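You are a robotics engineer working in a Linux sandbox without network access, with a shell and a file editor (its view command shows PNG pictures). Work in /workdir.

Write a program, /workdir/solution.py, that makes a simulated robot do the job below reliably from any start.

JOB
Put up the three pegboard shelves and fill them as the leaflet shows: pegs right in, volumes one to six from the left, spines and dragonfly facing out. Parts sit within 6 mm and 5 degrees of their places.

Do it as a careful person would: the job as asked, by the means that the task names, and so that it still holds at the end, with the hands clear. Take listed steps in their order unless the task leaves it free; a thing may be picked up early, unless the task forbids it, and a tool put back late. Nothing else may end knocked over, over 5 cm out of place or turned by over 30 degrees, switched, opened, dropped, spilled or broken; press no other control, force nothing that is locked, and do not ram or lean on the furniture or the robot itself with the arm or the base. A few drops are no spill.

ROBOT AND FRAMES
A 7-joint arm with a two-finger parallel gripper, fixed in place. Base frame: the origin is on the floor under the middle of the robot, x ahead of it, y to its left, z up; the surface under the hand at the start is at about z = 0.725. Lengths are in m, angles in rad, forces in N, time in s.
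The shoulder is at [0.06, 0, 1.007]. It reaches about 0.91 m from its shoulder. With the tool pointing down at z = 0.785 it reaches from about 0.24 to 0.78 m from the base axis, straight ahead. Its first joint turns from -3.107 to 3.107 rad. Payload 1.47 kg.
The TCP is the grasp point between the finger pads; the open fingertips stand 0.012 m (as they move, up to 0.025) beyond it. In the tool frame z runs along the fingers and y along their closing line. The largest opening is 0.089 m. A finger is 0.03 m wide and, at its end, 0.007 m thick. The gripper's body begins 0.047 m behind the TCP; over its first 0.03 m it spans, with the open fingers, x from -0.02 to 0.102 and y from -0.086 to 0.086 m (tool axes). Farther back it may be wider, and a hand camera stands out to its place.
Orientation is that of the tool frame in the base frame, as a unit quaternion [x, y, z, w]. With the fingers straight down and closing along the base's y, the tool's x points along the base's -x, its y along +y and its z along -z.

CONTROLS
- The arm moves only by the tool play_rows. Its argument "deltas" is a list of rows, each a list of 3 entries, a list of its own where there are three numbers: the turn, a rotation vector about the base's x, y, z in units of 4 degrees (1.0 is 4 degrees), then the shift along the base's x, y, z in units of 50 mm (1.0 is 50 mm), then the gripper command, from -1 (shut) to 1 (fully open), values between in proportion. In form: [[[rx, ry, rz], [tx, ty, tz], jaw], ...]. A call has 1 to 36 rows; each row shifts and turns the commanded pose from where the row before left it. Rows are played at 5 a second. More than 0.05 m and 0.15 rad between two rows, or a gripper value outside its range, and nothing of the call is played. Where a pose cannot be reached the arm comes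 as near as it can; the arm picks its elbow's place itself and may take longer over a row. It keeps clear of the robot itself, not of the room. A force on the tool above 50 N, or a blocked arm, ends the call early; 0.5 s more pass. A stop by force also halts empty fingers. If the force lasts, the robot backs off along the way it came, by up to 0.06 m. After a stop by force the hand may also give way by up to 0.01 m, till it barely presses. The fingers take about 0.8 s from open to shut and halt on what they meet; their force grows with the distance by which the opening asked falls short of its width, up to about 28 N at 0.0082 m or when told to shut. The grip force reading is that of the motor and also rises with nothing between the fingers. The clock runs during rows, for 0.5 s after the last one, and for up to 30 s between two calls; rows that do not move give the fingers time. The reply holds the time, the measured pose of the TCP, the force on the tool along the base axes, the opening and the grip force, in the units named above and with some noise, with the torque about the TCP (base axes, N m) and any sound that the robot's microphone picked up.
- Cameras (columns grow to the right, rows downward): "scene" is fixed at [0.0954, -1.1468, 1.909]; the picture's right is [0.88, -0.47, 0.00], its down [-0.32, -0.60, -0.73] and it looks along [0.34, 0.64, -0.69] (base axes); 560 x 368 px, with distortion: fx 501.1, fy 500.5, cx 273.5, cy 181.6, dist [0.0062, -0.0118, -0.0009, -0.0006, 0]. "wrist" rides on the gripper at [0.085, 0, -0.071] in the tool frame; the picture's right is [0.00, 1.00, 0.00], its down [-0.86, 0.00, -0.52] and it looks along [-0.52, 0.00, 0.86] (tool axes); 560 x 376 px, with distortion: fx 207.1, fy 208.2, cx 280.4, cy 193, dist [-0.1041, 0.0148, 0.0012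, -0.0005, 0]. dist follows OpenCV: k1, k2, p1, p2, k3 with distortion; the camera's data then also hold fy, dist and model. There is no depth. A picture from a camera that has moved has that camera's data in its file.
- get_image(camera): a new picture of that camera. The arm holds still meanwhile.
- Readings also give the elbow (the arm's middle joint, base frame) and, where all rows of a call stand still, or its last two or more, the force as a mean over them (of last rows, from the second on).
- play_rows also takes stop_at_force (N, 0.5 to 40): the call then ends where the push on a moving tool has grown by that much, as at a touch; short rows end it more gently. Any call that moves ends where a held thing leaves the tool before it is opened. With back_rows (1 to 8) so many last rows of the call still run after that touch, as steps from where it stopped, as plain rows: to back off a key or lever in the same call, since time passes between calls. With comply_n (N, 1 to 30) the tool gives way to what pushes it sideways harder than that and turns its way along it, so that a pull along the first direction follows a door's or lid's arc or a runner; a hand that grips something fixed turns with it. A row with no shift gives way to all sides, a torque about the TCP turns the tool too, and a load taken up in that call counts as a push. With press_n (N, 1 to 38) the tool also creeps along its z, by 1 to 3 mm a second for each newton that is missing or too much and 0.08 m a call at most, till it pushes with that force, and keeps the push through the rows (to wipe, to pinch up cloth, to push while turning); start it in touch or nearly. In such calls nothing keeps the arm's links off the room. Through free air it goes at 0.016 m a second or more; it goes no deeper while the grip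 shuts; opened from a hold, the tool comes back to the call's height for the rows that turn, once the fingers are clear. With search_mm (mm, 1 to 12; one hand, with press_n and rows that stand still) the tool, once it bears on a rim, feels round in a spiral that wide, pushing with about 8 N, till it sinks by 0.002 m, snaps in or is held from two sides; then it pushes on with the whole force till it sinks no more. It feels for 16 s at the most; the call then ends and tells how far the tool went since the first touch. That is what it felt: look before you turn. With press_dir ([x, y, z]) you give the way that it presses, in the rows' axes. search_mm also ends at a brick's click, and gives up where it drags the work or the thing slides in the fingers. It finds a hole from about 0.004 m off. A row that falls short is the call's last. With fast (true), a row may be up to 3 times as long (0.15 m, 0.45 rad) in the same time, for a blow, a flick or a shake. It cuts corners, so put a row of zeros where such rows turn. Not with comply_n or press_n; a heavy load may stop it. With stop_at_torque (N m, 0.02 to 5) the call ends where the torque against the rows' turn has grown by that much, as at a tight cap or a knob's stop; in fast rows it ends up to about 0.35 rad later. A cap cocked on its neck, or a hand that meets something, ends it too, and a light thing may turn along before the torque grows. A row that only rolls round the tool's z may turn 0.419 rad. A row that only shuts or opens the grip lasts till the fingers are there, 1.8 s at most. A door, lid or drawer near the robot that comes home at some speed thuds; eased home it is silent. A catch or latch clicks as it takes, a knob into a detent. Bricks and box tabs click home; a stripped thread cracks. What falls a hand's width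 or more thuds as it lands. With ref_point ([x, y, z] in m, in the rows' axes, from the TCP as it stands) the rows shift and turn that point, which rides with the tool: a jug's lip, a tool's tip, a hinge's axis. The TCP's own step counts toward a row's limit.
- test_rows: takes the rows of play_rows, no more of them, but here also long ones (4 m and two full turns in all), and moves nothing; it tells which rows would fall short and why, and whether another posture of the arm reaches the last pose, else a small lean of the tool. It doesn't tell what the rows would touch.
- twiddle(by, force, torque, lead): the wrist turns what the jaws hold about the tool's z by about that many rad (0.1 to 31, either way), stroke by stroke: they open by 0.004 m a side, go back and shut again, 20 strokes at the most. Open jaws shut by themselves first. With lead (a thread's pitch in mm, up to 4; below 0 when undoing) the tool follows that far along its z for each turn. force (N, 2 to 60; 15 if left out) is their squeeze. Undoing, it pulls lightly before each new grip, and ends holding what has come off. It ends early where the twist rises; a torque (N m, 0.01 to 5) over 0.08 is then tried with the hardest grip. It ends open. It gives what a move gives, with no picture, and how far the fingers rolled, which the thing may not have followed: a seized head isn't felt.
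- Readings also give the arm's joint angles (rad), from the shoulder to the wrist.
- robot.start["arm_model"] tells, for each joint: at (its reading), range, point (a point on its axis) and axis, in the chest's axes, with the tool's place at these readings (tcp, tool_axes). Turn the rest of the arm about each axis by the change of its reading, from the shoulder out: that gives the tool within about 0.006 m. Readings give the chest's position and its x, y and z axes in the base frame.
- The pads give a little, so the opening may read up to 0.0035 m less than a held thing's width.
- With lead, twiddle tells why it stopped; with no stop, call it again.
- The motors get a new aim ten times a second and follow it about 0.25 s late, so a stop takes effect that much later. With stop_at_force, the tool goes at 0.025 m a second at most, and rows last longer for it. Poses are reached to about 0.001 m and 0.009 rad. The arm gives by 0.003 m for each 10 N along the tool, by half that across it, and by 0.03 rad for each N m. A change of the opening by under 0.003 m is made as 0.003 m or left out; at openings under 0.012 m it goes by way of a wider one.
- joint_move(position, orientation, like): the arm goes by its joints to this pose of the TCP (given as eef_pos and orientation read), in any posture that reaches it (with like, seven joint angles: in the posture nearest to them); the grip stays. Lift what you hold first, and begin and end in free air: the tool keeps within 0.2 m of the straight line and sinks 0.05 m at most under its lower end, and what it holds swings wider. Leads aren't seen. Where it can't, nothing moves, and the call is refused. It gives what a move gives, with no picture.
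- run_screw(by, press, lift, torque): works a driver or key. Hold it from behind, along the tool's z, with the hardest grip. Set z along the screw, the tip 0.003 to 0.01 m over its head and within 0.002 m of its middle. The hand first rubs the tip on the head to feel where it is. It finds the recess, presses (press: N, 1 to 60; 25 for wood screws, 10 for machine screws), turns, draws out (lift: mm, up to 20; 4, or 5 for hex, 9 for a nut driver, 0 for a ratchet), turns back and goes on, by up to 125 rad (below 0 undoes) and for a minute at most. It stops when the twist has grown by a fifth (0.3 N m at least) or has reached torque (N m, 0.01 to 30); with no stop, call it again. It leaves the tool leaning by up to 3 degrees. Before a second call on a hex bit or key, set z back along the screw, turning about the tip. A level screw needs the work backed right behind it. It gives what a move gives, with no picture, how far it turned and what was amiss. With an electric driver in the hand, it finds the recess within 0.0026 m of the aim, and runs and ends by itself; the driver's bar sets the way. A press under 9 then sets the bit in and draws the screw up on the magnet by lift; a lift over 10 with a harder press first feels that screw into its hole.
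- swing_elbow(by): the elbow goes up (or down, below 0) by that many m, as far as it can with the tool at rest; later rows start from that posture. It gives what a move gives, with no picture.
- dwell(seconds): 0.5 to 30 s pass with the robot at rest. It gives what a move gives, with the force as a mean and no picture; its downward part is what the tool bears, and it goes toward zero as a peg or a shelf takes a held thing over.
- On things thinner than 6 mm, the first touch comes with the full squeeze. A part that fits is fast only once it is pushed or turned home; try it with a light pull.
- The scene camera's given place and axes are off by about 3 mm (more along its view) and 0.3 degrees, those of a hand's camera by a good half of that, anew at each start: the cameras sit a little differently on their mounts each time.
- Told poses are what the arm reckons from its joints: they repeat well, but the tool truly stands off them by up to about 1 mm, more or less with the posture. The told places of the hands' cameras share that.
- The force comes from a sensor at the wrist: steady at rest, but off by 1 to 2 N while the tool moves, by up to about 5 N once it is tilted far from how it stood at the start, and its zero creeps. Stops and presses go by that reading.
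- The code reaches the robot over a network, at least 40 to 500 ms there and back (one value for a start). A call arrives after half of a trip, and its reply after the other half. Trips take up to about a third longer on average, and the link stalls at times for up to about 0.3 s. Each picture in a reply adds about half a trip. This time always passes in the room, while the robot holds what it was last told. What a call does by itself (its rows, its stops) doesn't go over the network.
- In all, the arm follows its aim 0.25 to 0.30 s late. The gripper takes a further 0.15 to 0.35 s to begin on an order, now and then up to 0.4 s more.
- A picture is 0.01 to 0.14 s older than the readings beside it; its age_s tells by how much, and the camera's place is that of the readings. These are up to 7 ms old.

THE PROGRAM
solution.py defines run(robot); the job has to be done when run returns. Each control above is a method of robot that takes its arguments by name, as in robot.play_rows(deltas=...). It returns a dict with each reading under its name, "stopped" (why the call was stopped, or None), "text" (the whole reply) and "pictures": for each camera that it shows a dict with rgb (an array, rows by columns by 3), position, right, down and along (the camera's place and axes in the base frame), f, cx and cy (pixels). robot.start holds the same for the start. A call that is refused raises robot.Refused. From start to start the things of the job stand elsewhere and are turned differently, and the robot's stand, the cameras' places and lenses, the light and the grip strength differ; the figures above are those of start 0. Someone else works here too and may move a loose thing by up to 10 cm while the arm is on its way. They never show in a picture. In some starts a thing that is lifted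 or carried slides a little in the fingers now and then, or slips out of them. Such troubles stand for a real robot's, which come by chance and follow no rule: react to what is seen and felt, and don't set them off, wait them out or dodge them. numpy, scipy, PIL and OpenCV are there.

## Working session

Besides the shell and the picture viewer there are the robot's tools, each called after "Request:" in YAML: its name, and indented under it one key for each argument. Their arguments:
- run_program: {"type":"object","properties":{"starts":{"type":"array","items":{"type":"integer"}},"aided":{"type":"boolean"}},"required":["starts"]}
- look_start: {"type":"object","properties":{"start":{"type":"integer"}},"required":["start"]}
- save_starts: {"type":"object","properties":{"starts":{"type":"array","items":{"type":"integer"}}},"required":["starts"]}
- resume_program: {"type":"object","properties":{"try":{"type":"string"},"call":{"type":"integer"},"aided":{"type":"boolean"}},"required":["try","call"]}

Start 0 reads:
time_s: 0.0
eef_pos: [0.391, -0.028, 1.1621]
orientation: [-0.001, 1.0, 0.0, 0.0]
wrist_force: [0.0, 0.0, 0.0]
moment: [0.0, 0.0, 0.0]
gripper_width: 0.0889
gripper_force: 0.1
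joint angles: [1.316, -0.82, -0.749, 1.85, -0.555, 1.902, -2.592]
elbow: [0.047, -0.1912, 1.2351]
chest position: [-0.0001, -0.0001, 1.0071]
chest axes: [[1.0, 0.0004, 0.0], [-0.0004, 1.0, 0.0], [0.0, 0.0, 1.0]]
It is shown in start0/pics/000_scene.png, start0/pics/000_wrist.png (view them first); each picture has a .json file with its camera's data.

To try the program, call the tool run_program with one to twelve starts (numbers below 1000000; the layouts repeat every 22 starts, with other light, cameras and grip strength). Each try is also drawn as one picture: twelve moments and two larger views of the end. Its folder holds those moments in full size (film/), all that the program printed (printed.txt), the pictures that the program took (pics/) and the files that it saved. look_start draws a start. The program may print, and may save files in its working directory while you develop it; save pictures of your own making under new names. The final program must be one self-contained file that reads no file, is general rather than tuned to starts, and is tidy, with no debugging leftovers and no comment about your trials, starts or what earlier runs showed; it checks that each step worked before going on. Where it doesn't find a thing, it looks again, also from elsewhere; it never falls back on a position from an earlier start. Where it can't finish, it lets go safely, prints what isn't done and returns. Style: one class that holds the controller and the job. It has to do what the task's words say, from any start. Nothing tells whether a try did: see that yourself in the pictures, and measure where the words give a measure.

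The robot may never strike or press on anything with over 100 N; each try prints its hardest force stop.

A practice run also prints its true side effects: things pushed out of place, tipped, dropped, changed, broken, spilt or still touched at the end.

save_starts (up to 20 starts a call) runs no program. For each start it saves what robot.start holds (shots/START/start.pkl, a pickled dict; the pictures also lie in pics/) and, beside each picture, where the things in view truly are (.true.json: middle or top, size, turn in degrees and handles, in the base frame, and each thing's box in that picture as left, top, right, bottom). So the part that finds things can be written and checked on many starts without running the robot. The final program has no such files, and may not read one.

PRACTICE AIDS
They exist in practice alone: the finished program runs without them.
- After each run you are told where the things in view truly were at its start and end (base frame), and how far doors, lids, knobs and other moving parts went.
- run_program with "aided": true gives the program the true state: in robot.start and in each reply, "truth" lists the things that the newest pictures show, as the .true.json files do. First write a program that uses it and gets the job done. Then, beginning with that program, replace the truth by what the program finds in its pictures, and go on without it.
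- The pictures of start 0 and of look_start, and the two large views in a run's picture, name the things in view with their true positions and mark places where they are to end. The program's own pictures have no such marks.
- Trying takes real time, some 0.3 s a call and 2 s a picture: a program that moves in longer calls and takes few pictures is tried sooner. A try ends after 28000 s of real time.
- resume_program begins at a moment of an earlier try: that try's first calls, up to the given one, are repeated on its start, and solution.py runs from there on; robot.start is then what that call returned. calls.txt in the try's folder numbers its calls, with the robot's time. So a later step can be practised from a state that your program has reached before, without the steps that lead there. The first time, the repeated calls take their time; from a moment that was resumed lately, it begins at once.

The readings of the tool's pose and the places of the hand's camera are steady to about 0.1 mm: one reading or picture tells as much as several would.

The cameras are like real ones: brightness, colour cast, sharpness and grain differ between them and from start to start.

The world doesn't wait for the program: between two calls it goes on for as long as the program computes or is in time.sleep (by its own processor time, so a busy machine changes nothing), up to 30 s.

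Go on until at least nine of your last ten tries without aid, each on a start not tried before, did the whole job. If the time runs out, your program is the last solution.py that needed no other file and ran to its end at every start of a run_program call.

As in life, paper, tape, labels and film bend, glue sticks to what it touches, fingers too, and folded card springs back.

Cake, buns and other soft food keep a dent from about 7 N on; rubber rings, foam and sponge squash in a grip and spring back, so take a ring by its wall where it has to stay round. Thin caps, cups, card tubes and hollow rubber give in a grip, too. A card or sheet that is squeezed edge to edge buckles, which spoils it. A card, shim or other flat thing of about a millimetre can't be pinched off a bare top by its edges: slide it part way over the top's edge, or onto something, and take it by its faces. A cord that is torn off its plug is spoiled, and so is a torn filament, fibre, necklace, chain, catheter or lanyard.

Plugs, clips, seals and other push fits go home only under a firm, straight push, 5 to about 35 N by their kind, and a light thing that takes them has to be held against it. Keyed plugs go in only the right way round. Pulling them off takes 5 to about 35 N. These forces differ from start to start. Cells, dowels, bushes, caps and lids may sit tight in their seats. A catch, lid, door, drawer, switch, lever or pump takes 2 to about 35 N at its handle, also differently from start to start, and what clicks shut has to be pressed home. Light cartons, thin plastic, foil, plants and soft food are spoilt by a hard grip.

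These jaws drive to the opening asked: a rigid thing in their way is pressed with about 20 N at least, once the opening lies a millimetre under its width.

```bash
cd /workdir; ls -laR . | head -50; cat start0/pics/*.json; nproc; free -g; python3 -c "import cv2, scipy, numpy; print(cv2.__version__, scipy.__version__, numpy.__version__)"
```

```text
.:
total 16
drwxr-xr-x  4 agent agent 4096 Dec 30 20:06 .
drwxr-xr-x 22 root  root  4096 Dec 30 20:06 ..
drwxr-xr-x  2 agent agent 4096 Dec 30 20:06 pics
drwxr-xr-x  3 agent agent 4096 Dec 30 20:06 start0

./pics:
total 8
drwxr-xr-x 2 agent agent 4096 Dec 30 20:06 .
drwxr-xr-x 4 agent agent 4096 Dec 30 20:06 ..

./start0:
total 12
drwxr-xr-x 3 agent agent 4096 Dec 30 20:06 .
drwxr-xr-x 4 agent agent 4096 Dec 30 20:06 ..
drwxr-xr-x 2 agent agent 4096 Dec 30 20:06 pics

./start0/pics:
total 652
drwxr-xr-x 2 agent agent   4096 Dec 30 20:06 .
drwxr-xr-x 3 agent agent   4096 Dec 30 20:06 ..
-rw-r--r-- 1 agent agent    278 Jan  1  1970 000_scene.json
-rw-r--r-- 1 agent agent 360039 Jan  1  1970 000_scene.png
-rw-r--r-- 1 agent agent    273 Jan  1  1970 000_wrist.json
-rw-r--r-- 1 agent agent 288236 Jan  1  1970 000_wrist.png
{"position": [0.0954, -1.1468, 1.909], "right": [0.8814, -0.4724, 0.0], "down": [-0.3239, -0.6044, -0.7279], "along": [0.3438, 0.6416, -0.6857], "f": 501.1, "cx": 273.5, "cy": 181.6, "fy": 500.5, "dist": [0.0062, -0.0118, -0.0009, -0.0006, 0], "model": "radial", "age_s": 0.074}{"position": [0.3069, -0.0282, 1.2327], "right": [-0.0, 1.0, 0.0005], "down": [0.8553, -0.0002, 0.5181], "along": [0.5181, 0.0004, -0.8553], "f": 207.1, "cx": 280.4, "cy": 193.0, "fy": 208.2, "dist": [-0.1041, 0.0148, 0.0012, -0.0005, 0], "model": "radial", "age_s": 0.035}2
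               total        used        free      shared  buff/cache   available
Mem:               3           0           3           0           0           3
Swap:              0           0           0
4.12.0 1.16.1 2.3.5
```

View /workdir/start0/pics/000_scene.png

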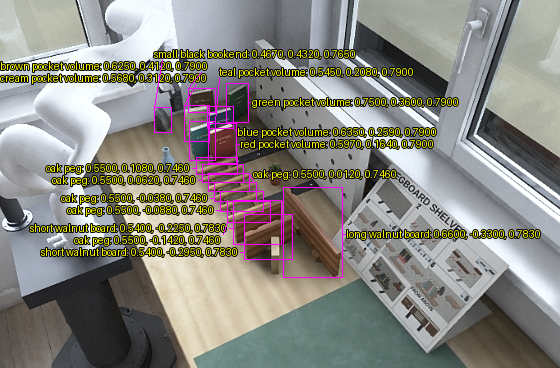

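View /workdir/start0/pics/000_wrist.png

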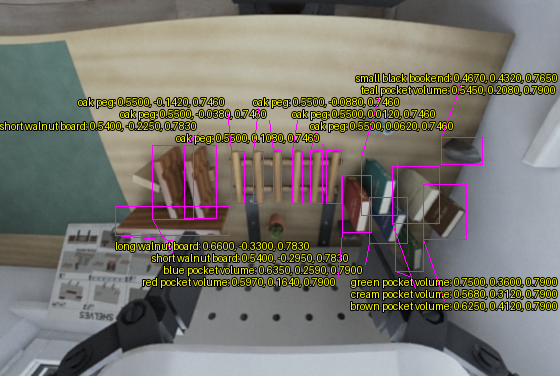

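Request:
save_starts:
  starts: [0,1,2,3,4,5,6,7,8,9,10,11,12,13,14,15,16,17,18,19]

```text
shots/0: start.pkl, pics/000_scene.true.json, pics/000_wrist.true.json
shots/1: start.pkl, pics/000_scene.true.json, pics/000_wrist.true.json
shots/2: start.pkl, pics/000_scene.true.json, pics/000_wrist.true.json
shots/3: start.pkl, pics/000_scene.true.json, pics/000_wrist.true.json
shots/4: start.pkl, pics/000_scene.true.json, pics/000_wrist.true.json
shots/5: start.pkl, pics/000_scene.true.json, pics/000_wrist.true.json
shots/6: start.pkl, pics/000_scene.true.json, pics/000_wrist.true.json
shots/7: start.pkl, pics/000_scene.true.json, pics/000_wrist.true.json
shots/8: start.pkl, pics/000_scene.true.json, pics/000_wrist.true.json
shots/9: start.pkl, pics/000_scene.true.json, pics/000_wrist.true.json
shots/10: start.pkl, pics/000_scene.true.json, pics/000_wrist.true.json
shots/11: start.pkl, pics/000_scene.true.json, pics/000_wrist.true.json
shots/12: start.pkl, pics/000_scene.true.json, pics/000_wrist.true.json
shots/13: start.pkl, pics/000_scene.true.json, pics/000_wrist.true.json
shots/14: start.pkl, pics/000_scene.true.json, pics/000_wrist.true.json
shots/15: start.pkl, pics/000_scene.true.json, pics/000_wrist.true.json
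shots/16: start.pkl, pics/000_scene.true.json, pics/000_wrist.true.json
shots/17: start.pkl, pics/000_scene.true.json, pics/000_wrist.true.json
shots/18: start.pkl, pics/000_scene.true.json, pics/000_wrist.true.json
shots/19: start.pkl, pics/000_scene.true.json, pics/000_wrist.true.json
```

Request:
save_starts:
  starts: [20,21,22,23,44,45]

```text
shots/20: start.pkl, pics/000_scene.true.json, pics/000_wrist.true.json
shots/21: start.pkl, pics/000_scene.true.json, pics/000_wrist.true.json
shots/22: start.pkl, pics/000_scene.true.json, pics/000_wrist.true.json
shots/23: start.pkl, pics/000_scene.true.json, pics/000_wrist.true.json
shots/44: start.pkl, pics/000_scene.true.json, pics/000_wrist.true.json
shots/45: start.pkl, pics/000_scene.true.json, pics/000_wrist.true.json
```

```bash
cd /workdir; ls shots/0 shots/0/pics; cat shots/0/pics/000_scene.true.json; echo; python3 -c "
import pickle
d=pickle.load(open('shots/0/start.pkl','rb'))
for k,v in d.items():
    if k=='pictures':
        for c,p in v.items(): print(c,{a:(b if a!='rgb' else b.shape) for a,b in p.items()})
    else: print(k,repr(v))
"
```

```text
shots/0:
pics
start.pkl

shots/0/pics:
000_scene.json
000_scene.png
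000_scene.true.json
000_wrist.json
000_wrist.png
000_wrist.true.json
{"time_s": 0.0, "things": [{"name": "oak peg", "centre": [0.55, 0.108, 0.746], "size": [0.019, 0.019, 0.147], "yaw": -90.0, "tilt": 90, "foot_top_z": [0.735, 0.757], "box": [196, 157, 237, 174]}, {"name": "oak peg", "centre": [0.55, 0.062, 0.746], "size": [0.019, 0.019, 0.147], "yaw": -90.0, "tilt": 90, "foot_top_z": [0.735, 0.757], "box": [202, 164, 243, 182]}, {"name": "short walnut board", "centre": [0.54, -0.225, 0.783], "size": [0.15, 0.105, 0.016], "yaw": 0.0, "tilt": 90, "foot_top_z": [0.731, 0.836], "box": [233, 200, 281, 244]}, {"name": "oak peg", "centre": [0.55, 0.012, 0.746], "size": [0.019, 0.019, 0.147], "yaw": -90.0, "tilt": 90, "foot_top_z": [0.735, 0.757], "box": [208, 173, 249, 191]}, {"name": "oak peg", "centre": [0.55, -0.038, 0.746], "size": [0.019, 0.019, 0.147], "yaw": -90.0, "tilt": 90, "foot_top_z": [0.735, 0.757], "box": [214, 182, 256, 201]}, {"name": "long walnut board", "centre": [0.66, -0.33, 0.783], "size": [0.29, 0.105, 0.016], "yaw": -90.0, "tilt": 90, "foot_top_z": [0.731, 0.836], "box": [283, 187, 342, 277]}, {"name": "oak peg", "centre": [0.55, -0.088, 0.746], "size": [0.019, 0.019, 0.147], "yaw": -90.0, "tilt": 90, "foot_top_z": [0.735, 0.757], "box": [220, 191, 263, 211]}, {"name": "oak peg", "centre": [0.55, -0.142, 0.746], "size": [0.019, 0.019, 0.147], "yaw": -90.0, "tilt": 90, "foot_top_z": [0.735, 0.757], "box": [227, 201, 270, 222]}, {"name": "short walnut board", "centre": [0.54, -0.295, 0.783], "size": [0.15, 0.105, 0.016], "yaw": 0.0, "tilt": 90, "foot_top_z": [0.731, 0.836], "box": [244, 214, 292, 259]}, {"name": "blue pocket volume", "centre": [0.635, 0.259, 0.79], "size": [0.022, 0.09, 0.13], "yaw": -91.0, "tilt": 0, "foot_top_z": [0.725, 0.855], "box":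 [207, 106, 233, 128]}, {"name": "green pocket volume", "centre": [0.75, 0.36, 0.79], "size": [0.022, 0.09, 0.13], "yaw": -71.0, "tilt": 0, "foot_top_z": [0.725, 0.855], "box": [226, 83, 248, 122]}, {"name": "red pocket volume", "centre": [0.597, 0.164, 0.79], "size": [0.022, 0.09, 0.13], "yaw": -87.0, "tilt": 0, "foot_top_z": [0.725, 0.855], "box": [208, 123, 236, 163]}, {"name": "cream pocket volume", "centre": [0.568, 0.312, 0.79], "size": [0.022, 0.09, 0.13], "yaw": -102.0, "tilt": 0, "foot_top_z": [0.725, 0.855], "box": [184, 105, 209, 141]}, {"name": "teal pocket volume", "centre": [0.545, 0.208, 0.79], "size": [0.022, 0.09, 0.13], "yaw": -88.0, "tilt": 0, "foot_top_z": [0.725, 0.855], "box": [189, 121, 215, 160]}, {"name": "brown pocket volume", "centre": [0.625, 0.412, 0.79], "size": [0.022, 0.09, 0.13], "yaw": -99.0, "tilt": 0, "foot_top_z": [0.725, 0.855], "box": [188, 88, 215, 112]}, {"name": "small black bookend", "centre": [0.467, 0.432, 0.765], "size": [0.04, 0.048, 0.08], "yaw": -43.0, "tilt": 0, "foot_top_z": [0.725, 0.805], "box": [154, 107, 171, 132]}]}
stopped None
text 'time_s: 0.0\neef_pos: [0.391, -0.028, 1.1621]\norientation: [-0.001, 1.0, 0.0, 0.0]\nwrist_force: [0.0, 0.0, 0.0]\nmoment: [0.0, 0.0, 0.0]\ngripper_width: 0.0889\ngripper_force: 0.1\njoint angles: [1.316, -0.82, -0.749, 1.85, -0.555, 1.902, -2.592]\nelbow: [0.047, -0.1912, 1.2351]\nchest position: [-0.0001, -0.0001, 1.0071]\nchest axes: [[1.0, 0.0004, 0.0], [-0.0004, 1.0, 0.0], [0.0, 0.0, 1.0]]'
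time_s 0.0
eef_pos [0.391, -0.028, 1.1621]
orientation [-0.001, 1.0, 0.0, 0.0]
wrist_force [0.0, 0.0, 0.0]
moment [0.0, 0.0, 0.0]
gripper_width 0.0889
gripper_force 0.1
joint angles [1.316, -0.82, -0.749, 1.85, -0.555, 1.902, -2.592]
elbow [0.047, -0.1912, 1.2351]
chest position [-0.0001, -0.0001, 1.0071]
chest axes [[1.0, 0.0004, 0.0], [-0.0004, 1.0, 0.0], [0.0, 0.0, 1.0]]
scene {'position': array([ 0.0954, -1.1468,  1.909 ]), 'right': array([ 0.8814, -0.4724,  0.    ]), 'down': array([-0.3239, -0.6044, -0.7279]), 'along': array([ 0.3438,  0.6416, -0.6857]), 'f': 501.1, 'cx': 273.5, 'cy': 181.6, 'fy': 500.5, 'dist': array([ 0.0062, -0.0118, -0.0009, -0.0006,  0.    ]), 'model': 'radial', 'age_s': 0.074, 'rgb': (368, 560, 3)}
wrist {'position': array([ 0.3069, -0.0282,  1.2327]), 'right': array([-0.e+00,  1.e+00,  5.e-04]), 'down': array([ 8.553e-01, -2.000e-04,  5.181e-01]), 'along': array([ 5.181e-01,  4.000e-04, -8.553e-01]), 'f': 207.1, 'cx': 280.4, 'cy': 193.0, 'fy': 208.2, 'dist': array([-0.1041,  0.0148,  0.0012, -0.0005,  0.    ]), 'model': 'radial', 'age_s': 0.035, 'rgb': (376, 560, 3)}
arm_model {'at': [1.31528, -0.82065, -0.74944, 1.8504, -0.55554, 1.90293, -2.59269], 'range': [[-3.05433, 3.05433], [-2.02458, 2.05949], [-3.05433, 3.05433], [-0.05236, 3.15905], [-3.05433, 3.05433], [-1.65806, 3.10669], [-3.05433, 3.05433]], 'point': [[0.06, 0.0, 0.0], [0.06, 0.0, 0.0], [0.0058, -0.2074, 0.1998], [0.047, -0.1911, 0.2279], [0.3261, -0.068, 0.402], [0.3261, -0.068, 0.402], [0.3909, -0.0282, 0.305]], 'axis': [[0.0, 0.0, 1.0], [-0.9675, 0.2528, 0.0], [-0.1849, -0.7078, 0.6818], [-0.5909, 0.6344, 0.4984], [0.8058, 0.4939, 0.3266], [-0.5226, 0.8526, -0.0001], [0.0005, 0.0003, -1.0]], 'slides': [False, False, False, False, False, False, False], 'tcp': [0.391, -0.0282,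 0.1552], 'tool_axes': [[-1.0, -0.0009, -0.0005], [-0.0009, 1.0, 0.0002], [0.0005, 0.0003, -1.0]]}
```

```bash
cd /workdir; mkdir -p tmp; python3 -c "
import cv2
a=cv2.imread('shots/0/pics/000_scene.png'); cv2.imwrite('tmp/a.png',cv2.resize(a,None,fx=3,fy=3,interpolation=cv2.INTER_CUBIC))
a=cv2.imread('shots/0/pics/000_wrist.png'); cv2.imwrite('tmp/b.png',cv2.resize(a,None,fx=3,fy=3,interpolation=cv2.INTER_CUBIC))
"
```

```text
(no output)
```

View /workdir/tmp/a.png

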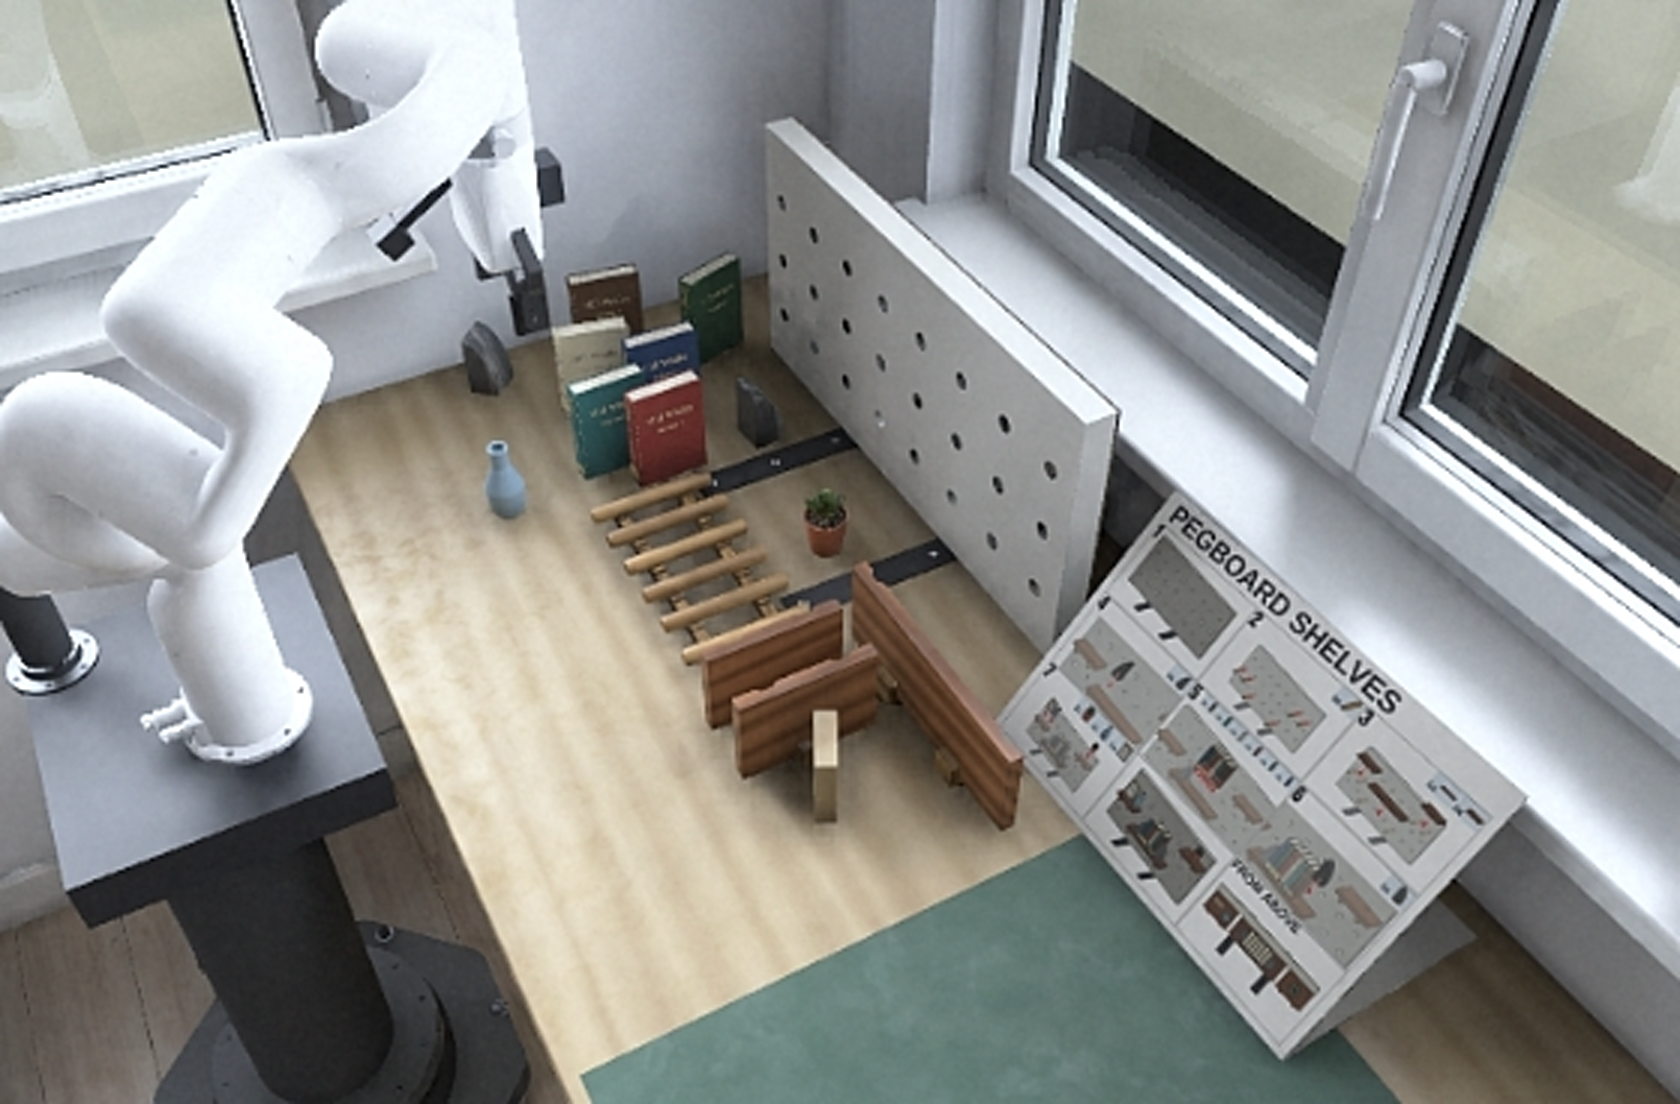

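View /workdir/tmp/b.png

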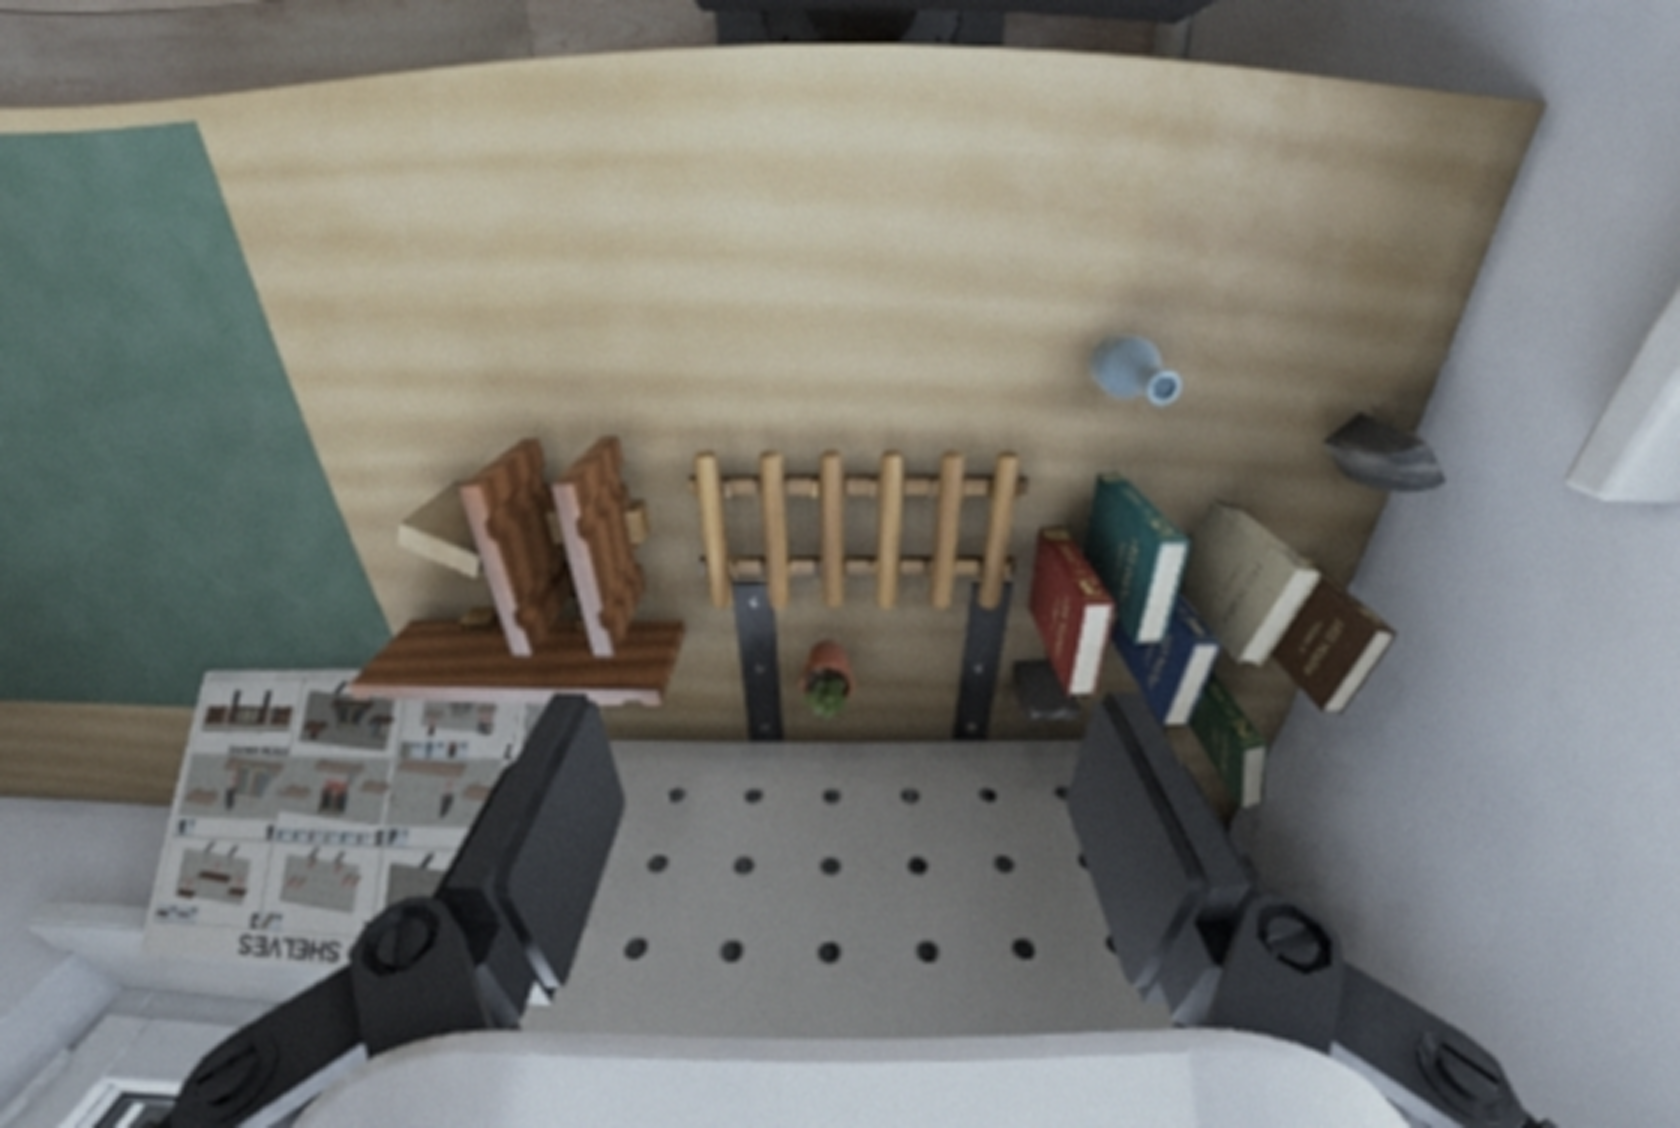

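```bash
cd /workdir; python3 -c "
import cv2, numpy as np
for nm,cam in (('s','scene'),('w','wrist')):
  for k in range(2):
    ims=[]
    for s in range(k*12,k*12+12):
        a=cv2.imread(f'shots/{s}/pics/000_{cam}.png'); a=cv2.resize(a,(560,376)); cv2.putText(a,str(s),(5,25),0,1,(0,0,255),2); ims.append(a)
    cv2.imwrite(f'tmp/{nm}{k}.png',np.vstack([np.hstack(ims[i*3:i*3+3]) for i in range(4)]))
"
python3 - <<'E'
import json,pickle
for s in list(range(24))+[44,45]:
    d=pickle.load(open(f'/workdir/shots/{s}/start.pkl','rb'))
    p=d['pictures']
    print(s,d['eef_pos'],d['chest position'],p['scene']['position'],p['scene']['f'],p['scene']['rgb'].shape,p['wrist']['f'],p['wrist']['rgb'].shape,p['wrist']['position'], d['joint angles'])
E
```

```text
0 [0.391, -0.028, 1.1621] [-0.0001, -0.0001, 1.0071] [ 0.0954 -1.1468  1.909 ] 501.1 (368, 560, 3) 207.1 (376, 560, 3) [ 0.3069 -0.0282  1.2327] [1.316, -0.82, -0.749, 1.85, -0.555, 1.902, -2.592]
1 [0.3471, 0.1254, 1.1532] [0.0001, -0.0, 1.007] [ 0.035  -0.9257  2.0665] 503.1 (368, 560, 3) 207.1 (376, 560, 3) [0.2617 0.1245 1.2236] [1.189, -0.611, -0.487, 1.965, -0.276, 1.724, -2.409]
2 [0.3914, 0.008, 1.1818] [-0.0, 0.0001, 1.007] [ 0.2051 -0.9716  1.591 ] 374.3 (368, 560, 3) 207.1 (376, 560, 3) [0.3066 0.0073 1.2524] [1.504, -0.829, -0.749, 1.77, -0.578, 1.977, -2.45]
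3 [0.319, -0.0279, 1.1881] [-0.0001, 0.0001, 1.0071] [ 0.2234 -0.9948  1.6504] 369.5 (368, 560, 3) 207.1 (376, 560, 3) [ 0.2327 -0.0281  1.2584] [-1.408, -0.918, 0.548, 1.901, 0.48, 2.03, 2.316]
4 [0.3915, 0.0003, 1.1279] [-0.0001, 0.0002, 1.0069] [ 0.0148 -0.8504  1.5629] 430.6 (368, 560, 3) 207.1 (376, 560, 3) [3.0550e-01 1.0000e-04 1.1985e+00] [1.304, -0.829, -0.75, 1.983, -0.541, 1.794, -2.536]
5 [0.3833, 0.0807, 1.1418] [-0.0001, 0.0, 1.0071] [ 0.0432 -1.0106  2.0072] 503.1 (368, 560, 3) 207.1 (376, 560, 3) [0.2988 0.0814 1.2126] [1.485, -0.756, -0.73, 1.934, -0.487, 1.792, -2.351]
6 [0.3989, 0.2348, 1.2003] [0.0, -0.0, 1.0069] [ 0.228  -0.8946  1.6904] 366.0 (368, 560, 3) 207.1 (376, 560, 3) [0.3144 0.2346 1.2709] [0.6, -0.126, 0.005, 1.501, 0.0, 1.766, -2.536]
7 [0.3178, 0.3975, 1.1547] [-0.0, 0.0001, 1.0071] [ 0.0309 -0.8017  2.088 ] 503.1 (368, 560, 3) 207.1 (376, 560, 3) [0.2319 0.3968 1.2256] [0.984, 0.033, 0.012, 1.461, 0.0, 1.648, -2.147]
8 [0.3157, -0.0542, 1.1831] [0.0001, 0.0, 1.0072] [ 0.0547 -0.8471  1.7031] 429.1 (368, 560, 3) 207.1 (376, 560, 3) [ 0.2301 -0.0551  1.2541] [-1.471, -0.906, 0.546, 1.92, 0.468, 2.007, 2.238]
9 [0.3522, 0.3006, 1.1556] [0.0002, 0.0001, 1.0069] [-0.1279 -1.102   1.8045] 503.1 (368, 560, 3) 207.1 (376, 560, 3) [0.2664 0.3    1.2263] [0.791, -0.157, 0.007, 1.669, 0.002, 1.63, -2.344]
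10 [0.4001, -0.22, 1.1255] [0.0001, -0.0, 1.007] [ 0.0822 -0.9861  1.6823] 412.7 (368, 560, 3) 207.1 (376, 560, 3) [ 0.315  -0.2205  1.1963] [-0.752, -0.232, 0.152, 1.827, 0.031, 1.543, 2.536]
11 [0.3, 0.1122, 1.1706] [-0.0002, -0.0, 1.0069] [ 0.0674 -0.8505  1.6529] 402.9 (368, 560, 3) 207.1 (376, 560, 3) [0.2157 0.1123 1.2416] [1.005, -0.688, -0.312, 1.998, -0.199, 1.805, -2.428]
12 [0.3781, 0.0502, 1.1585] [0.0, -0.0, 1.007] [ 0.0026 -0.926   1.6051] 426.2 (368, 560, 3) 207.1 (376, 560, 3) [0.2933 0.0509 1.2294] [1.534, -0.848, -0.721, 1.888, -0.552, 1.906, -2.335]
13 [0.2884, 0.1407, 1.2047] [-0.0001, 0.0003, 1.0071] [ 0.2327 -0.7453  1.8058] 366.6 (368, 560, 3) 207.1 (376, 560, 3) [0.2039 0.1404 1.2752] [1.009, -0.607, -0.25, 1.859, -0.148, 1.871, -2.382]
14 [0.3923, 0.1078, 1.2136] [0.0001, 0.0001, 1.0069] [ 0.0086 -0.9874  1.9728] 503.1 (368, 560, 3) 207.1 (376, 560, 3) [0.3066 0.1082 1.2847] [1.452, -0.499, -0.726, 1.618, -0.34, 1.892, -2.464]
15 [0.2877, -0.2492, 1.2286] [0.0001, -0.0001, 1.007] [ 0.2732 -1.0197  1.6325] 354.3 (368, 560, 3) 207.1 (376, 560, 3) [ 0.2036 -0.2492  1.2992] [-0.454, -0.339, -0.264, 1.597, -0.091, 1.873, 2.41]
16 [0.3598, 0.1544, 1.1593] [-0.0, 0.0001, 1.007] [ 0.0751 -0.7777  1.8174] 438.1 (368, 560, 3) 207.1 (376, 560, 3) [0.2753 0.1545 1.2299] [1.187, -0.503, -0.482, 1.888, -0.229, 1.702, -2.416]
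17 [0.3683, 0.0903, 1.206] [0.0001, -0.0, 1.0071] [-0.2022 -1.0797  1.8608] 503.1 (368, 560, 3) 207.1 (376, 560, 3) [0.2836 0.0911 1.2767] [1.424, -0.62, -0.649, 1.719, -0.382, 1.915, -2.407]
18 [0.3161, -0.2842, 1.2007] [-0.0, 0.0001, 1.0069] [ 0.1255 -1.169   1.9075] 493.0 (368, 560, 3) 207.1 (376, 560, 3) [ 0.2317 -0.2845  1.2717] [-0.387, -0.241, -0.358, 1.593, -0.086, 1.775, 2.382]
19 [0.2837, -0.2698, 1.1844] [0.0001, -0.0002, 1.007] [0.0578 0.4164 1.7942] 380.9 (368, 560, 3) 207.1 (376, 560, 3) [ 0.1992 -0.2692  1.2549] [-0.565, -0.363, -0.229, 1.759, -0.079, 1.735, 2.351]
20 [0.3144, -0.0615, 1.215] [-0.0, -0.0002, 1.007] [-0.2964 -1.0505  1.8726] 503.1 (368, 560, 3) 207.1 (376, 560, 3) [ 0.2296 -0.0605  1.2856] [-1.421, -0.799, 0.522, 1.796, 0.41, 2.037, 2.295]
21 [0.3484, 0.2371, 1.1527] [-0.0001, -0.0001, 1.0071] [ 0.1353 -0.7007  1.8664] 445.5 (368, 560, 3) 207.1 (376, 560, 3) [0.264  0.2367 1.2235] [0.787, -0.312, -0.079, 1.822, -0.024, 1.632, -2.429]
22 [0.3133, -0.0688, 1.1957] [-0.0001, 0.0, 1.007] [ 0.1993 -0.9128  1.6687] 376.4 (368, 560, 3) 207.1 (376, 560, 3) [ 0.2281 -0.0698  1.2666] [-1.461, -0.843, 0.531, 1.871, 0.429, 2.005, 2.241]
23 [0.4413, -0.1384, 1.1737] [-0.0001, -0.0001, 1.0071] [ 0.1575 -0.8111  1.735 ] 395.9 (368, 560, 3) 207.1 (376, 560, 3) [ 0.3557 -0.1385  1.2439] [-0.81, -0.204, 0.389, 1.644, 0.077, 1.684, 2.721]
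44 [0.3379, -0.1406, 1.1822] [-0.0002, -0.0001, 1.007] [-0.1758 -1.1446  1.7073] 503.1 (368, 560, 3) 207.1 (376, 560, 3) [ 0.2536 -0.1414  1.2529] [-1.576, -0.689, 0.62, 1.841, 0.396, 1.869, 2.19]
45 [0.2975, -0.229, 1.1916] [-0.0, 0.0, 1.0069] [-0.1305 -1.0932  1.7979] 503.1 (368, 560, 3) 207.1 (376, 560, 3) [ 0.2121 -0.23    1.2624] [-0.586, -0.41, -0.124, 1.784, -0.051, 1.765, 2.431]
```

View /workdir/tmp/s0.png

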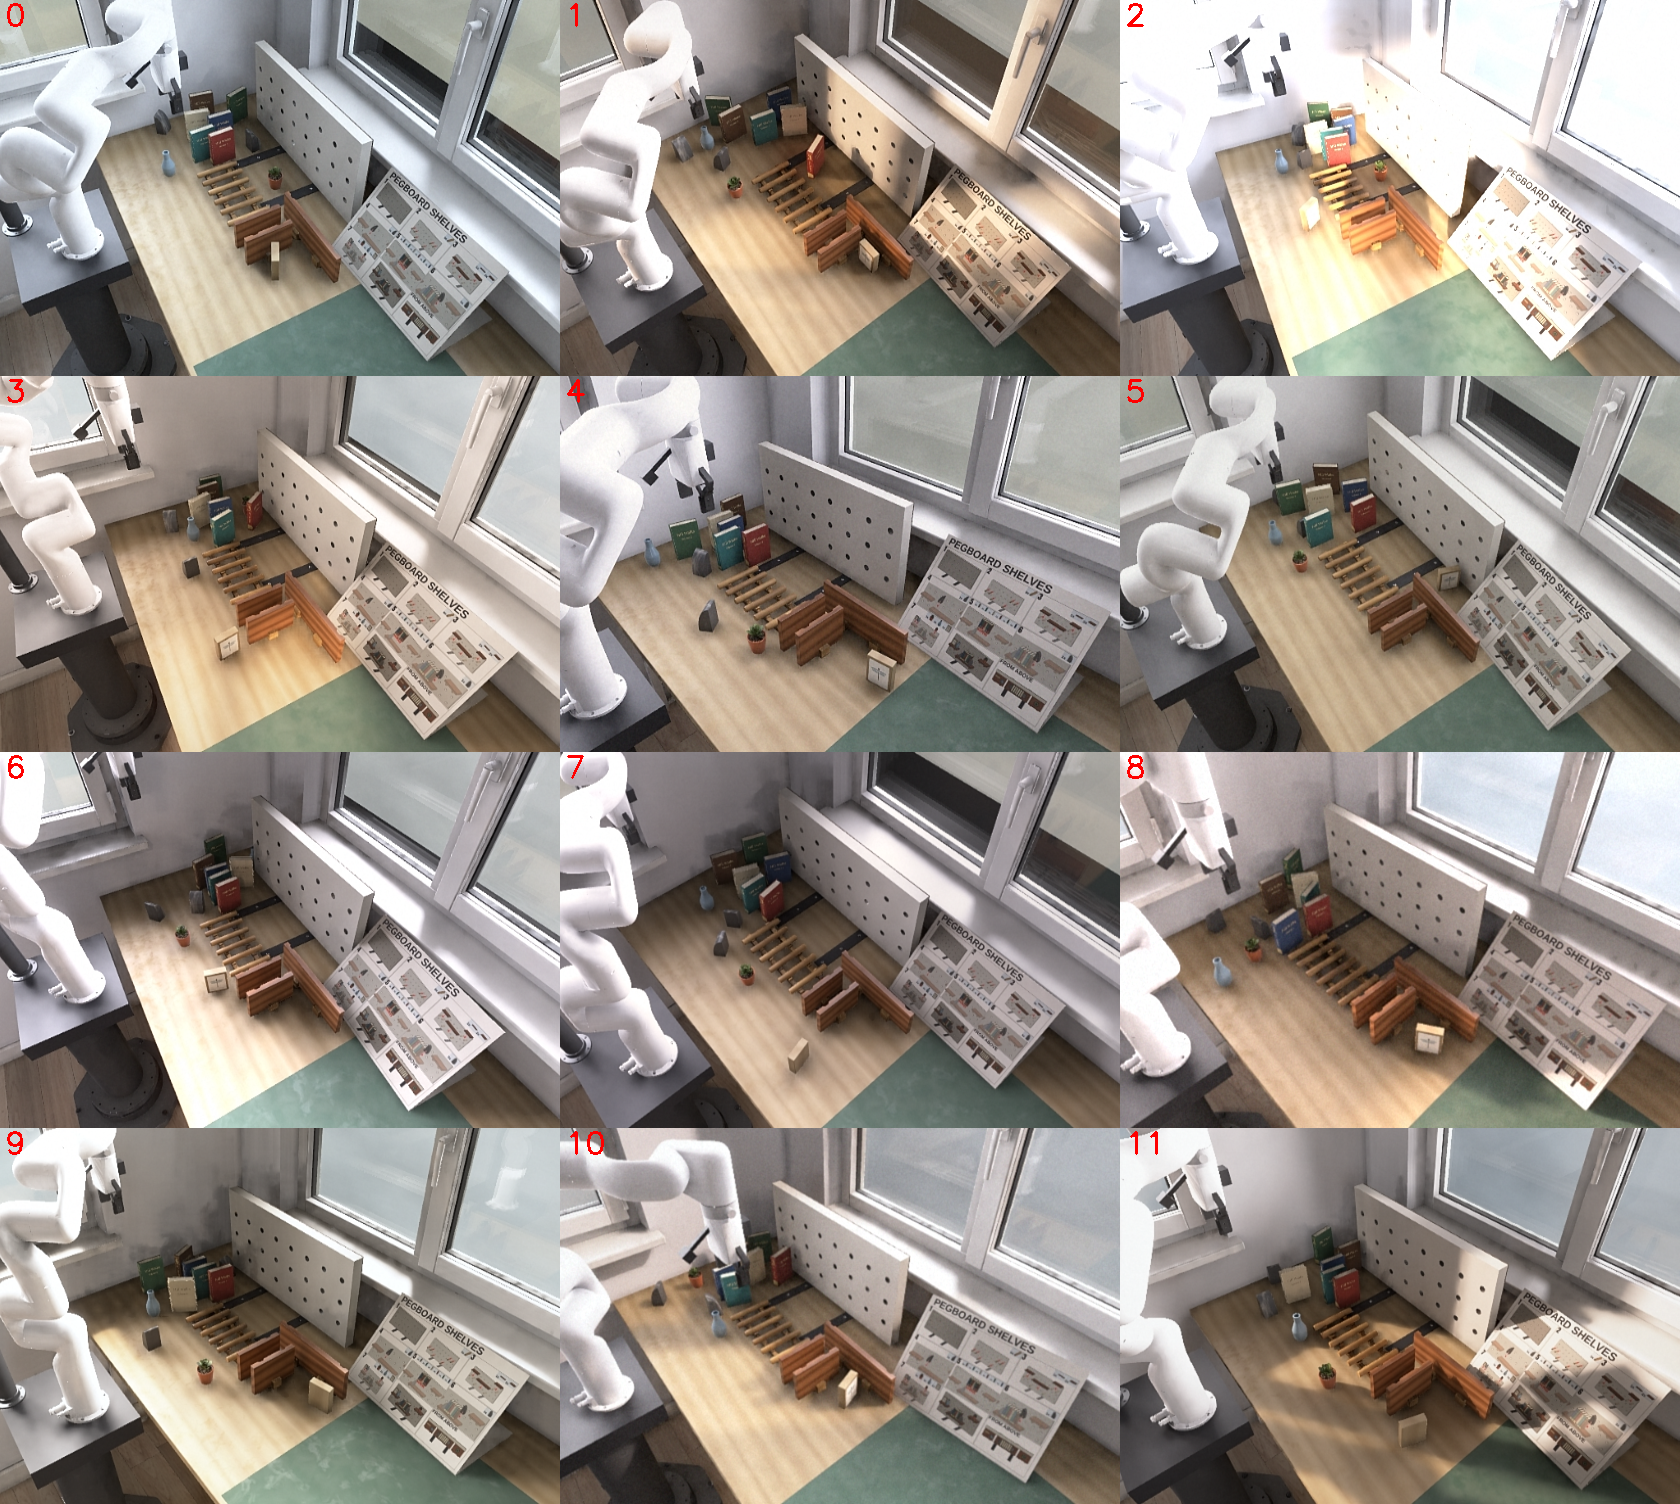

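Request:
look_start:
  start: 1

```text
time_s: 0.0
eef_pos: [0.3471, 0.1254, 1.1532]
orientation: [-0.002, 1.0, 0.0, 0.0]
wrist_force: [0.0, 0.0, 0.0]
moment: [0.0, 0.0, 0.0]
gripper_width: 0.0888
gripper_force: 0.1
joint angles: [1.189, -0.611, -0.487, 1.965, -0.276, 1.724, -2.409]
elbow: [0.0341, -0.13, 1.2743]
chest position: [0.0001, -0.0, 1.007]
chest axes: [[1.0, 0.0004, 0.0], [-0.0004, 1.0, 0.0], [0.0, 0.0, 1.0]]
pictures: runs/003_start1/pics/000_scene.png, runs/003_start1/pics/000_wrist.png
```

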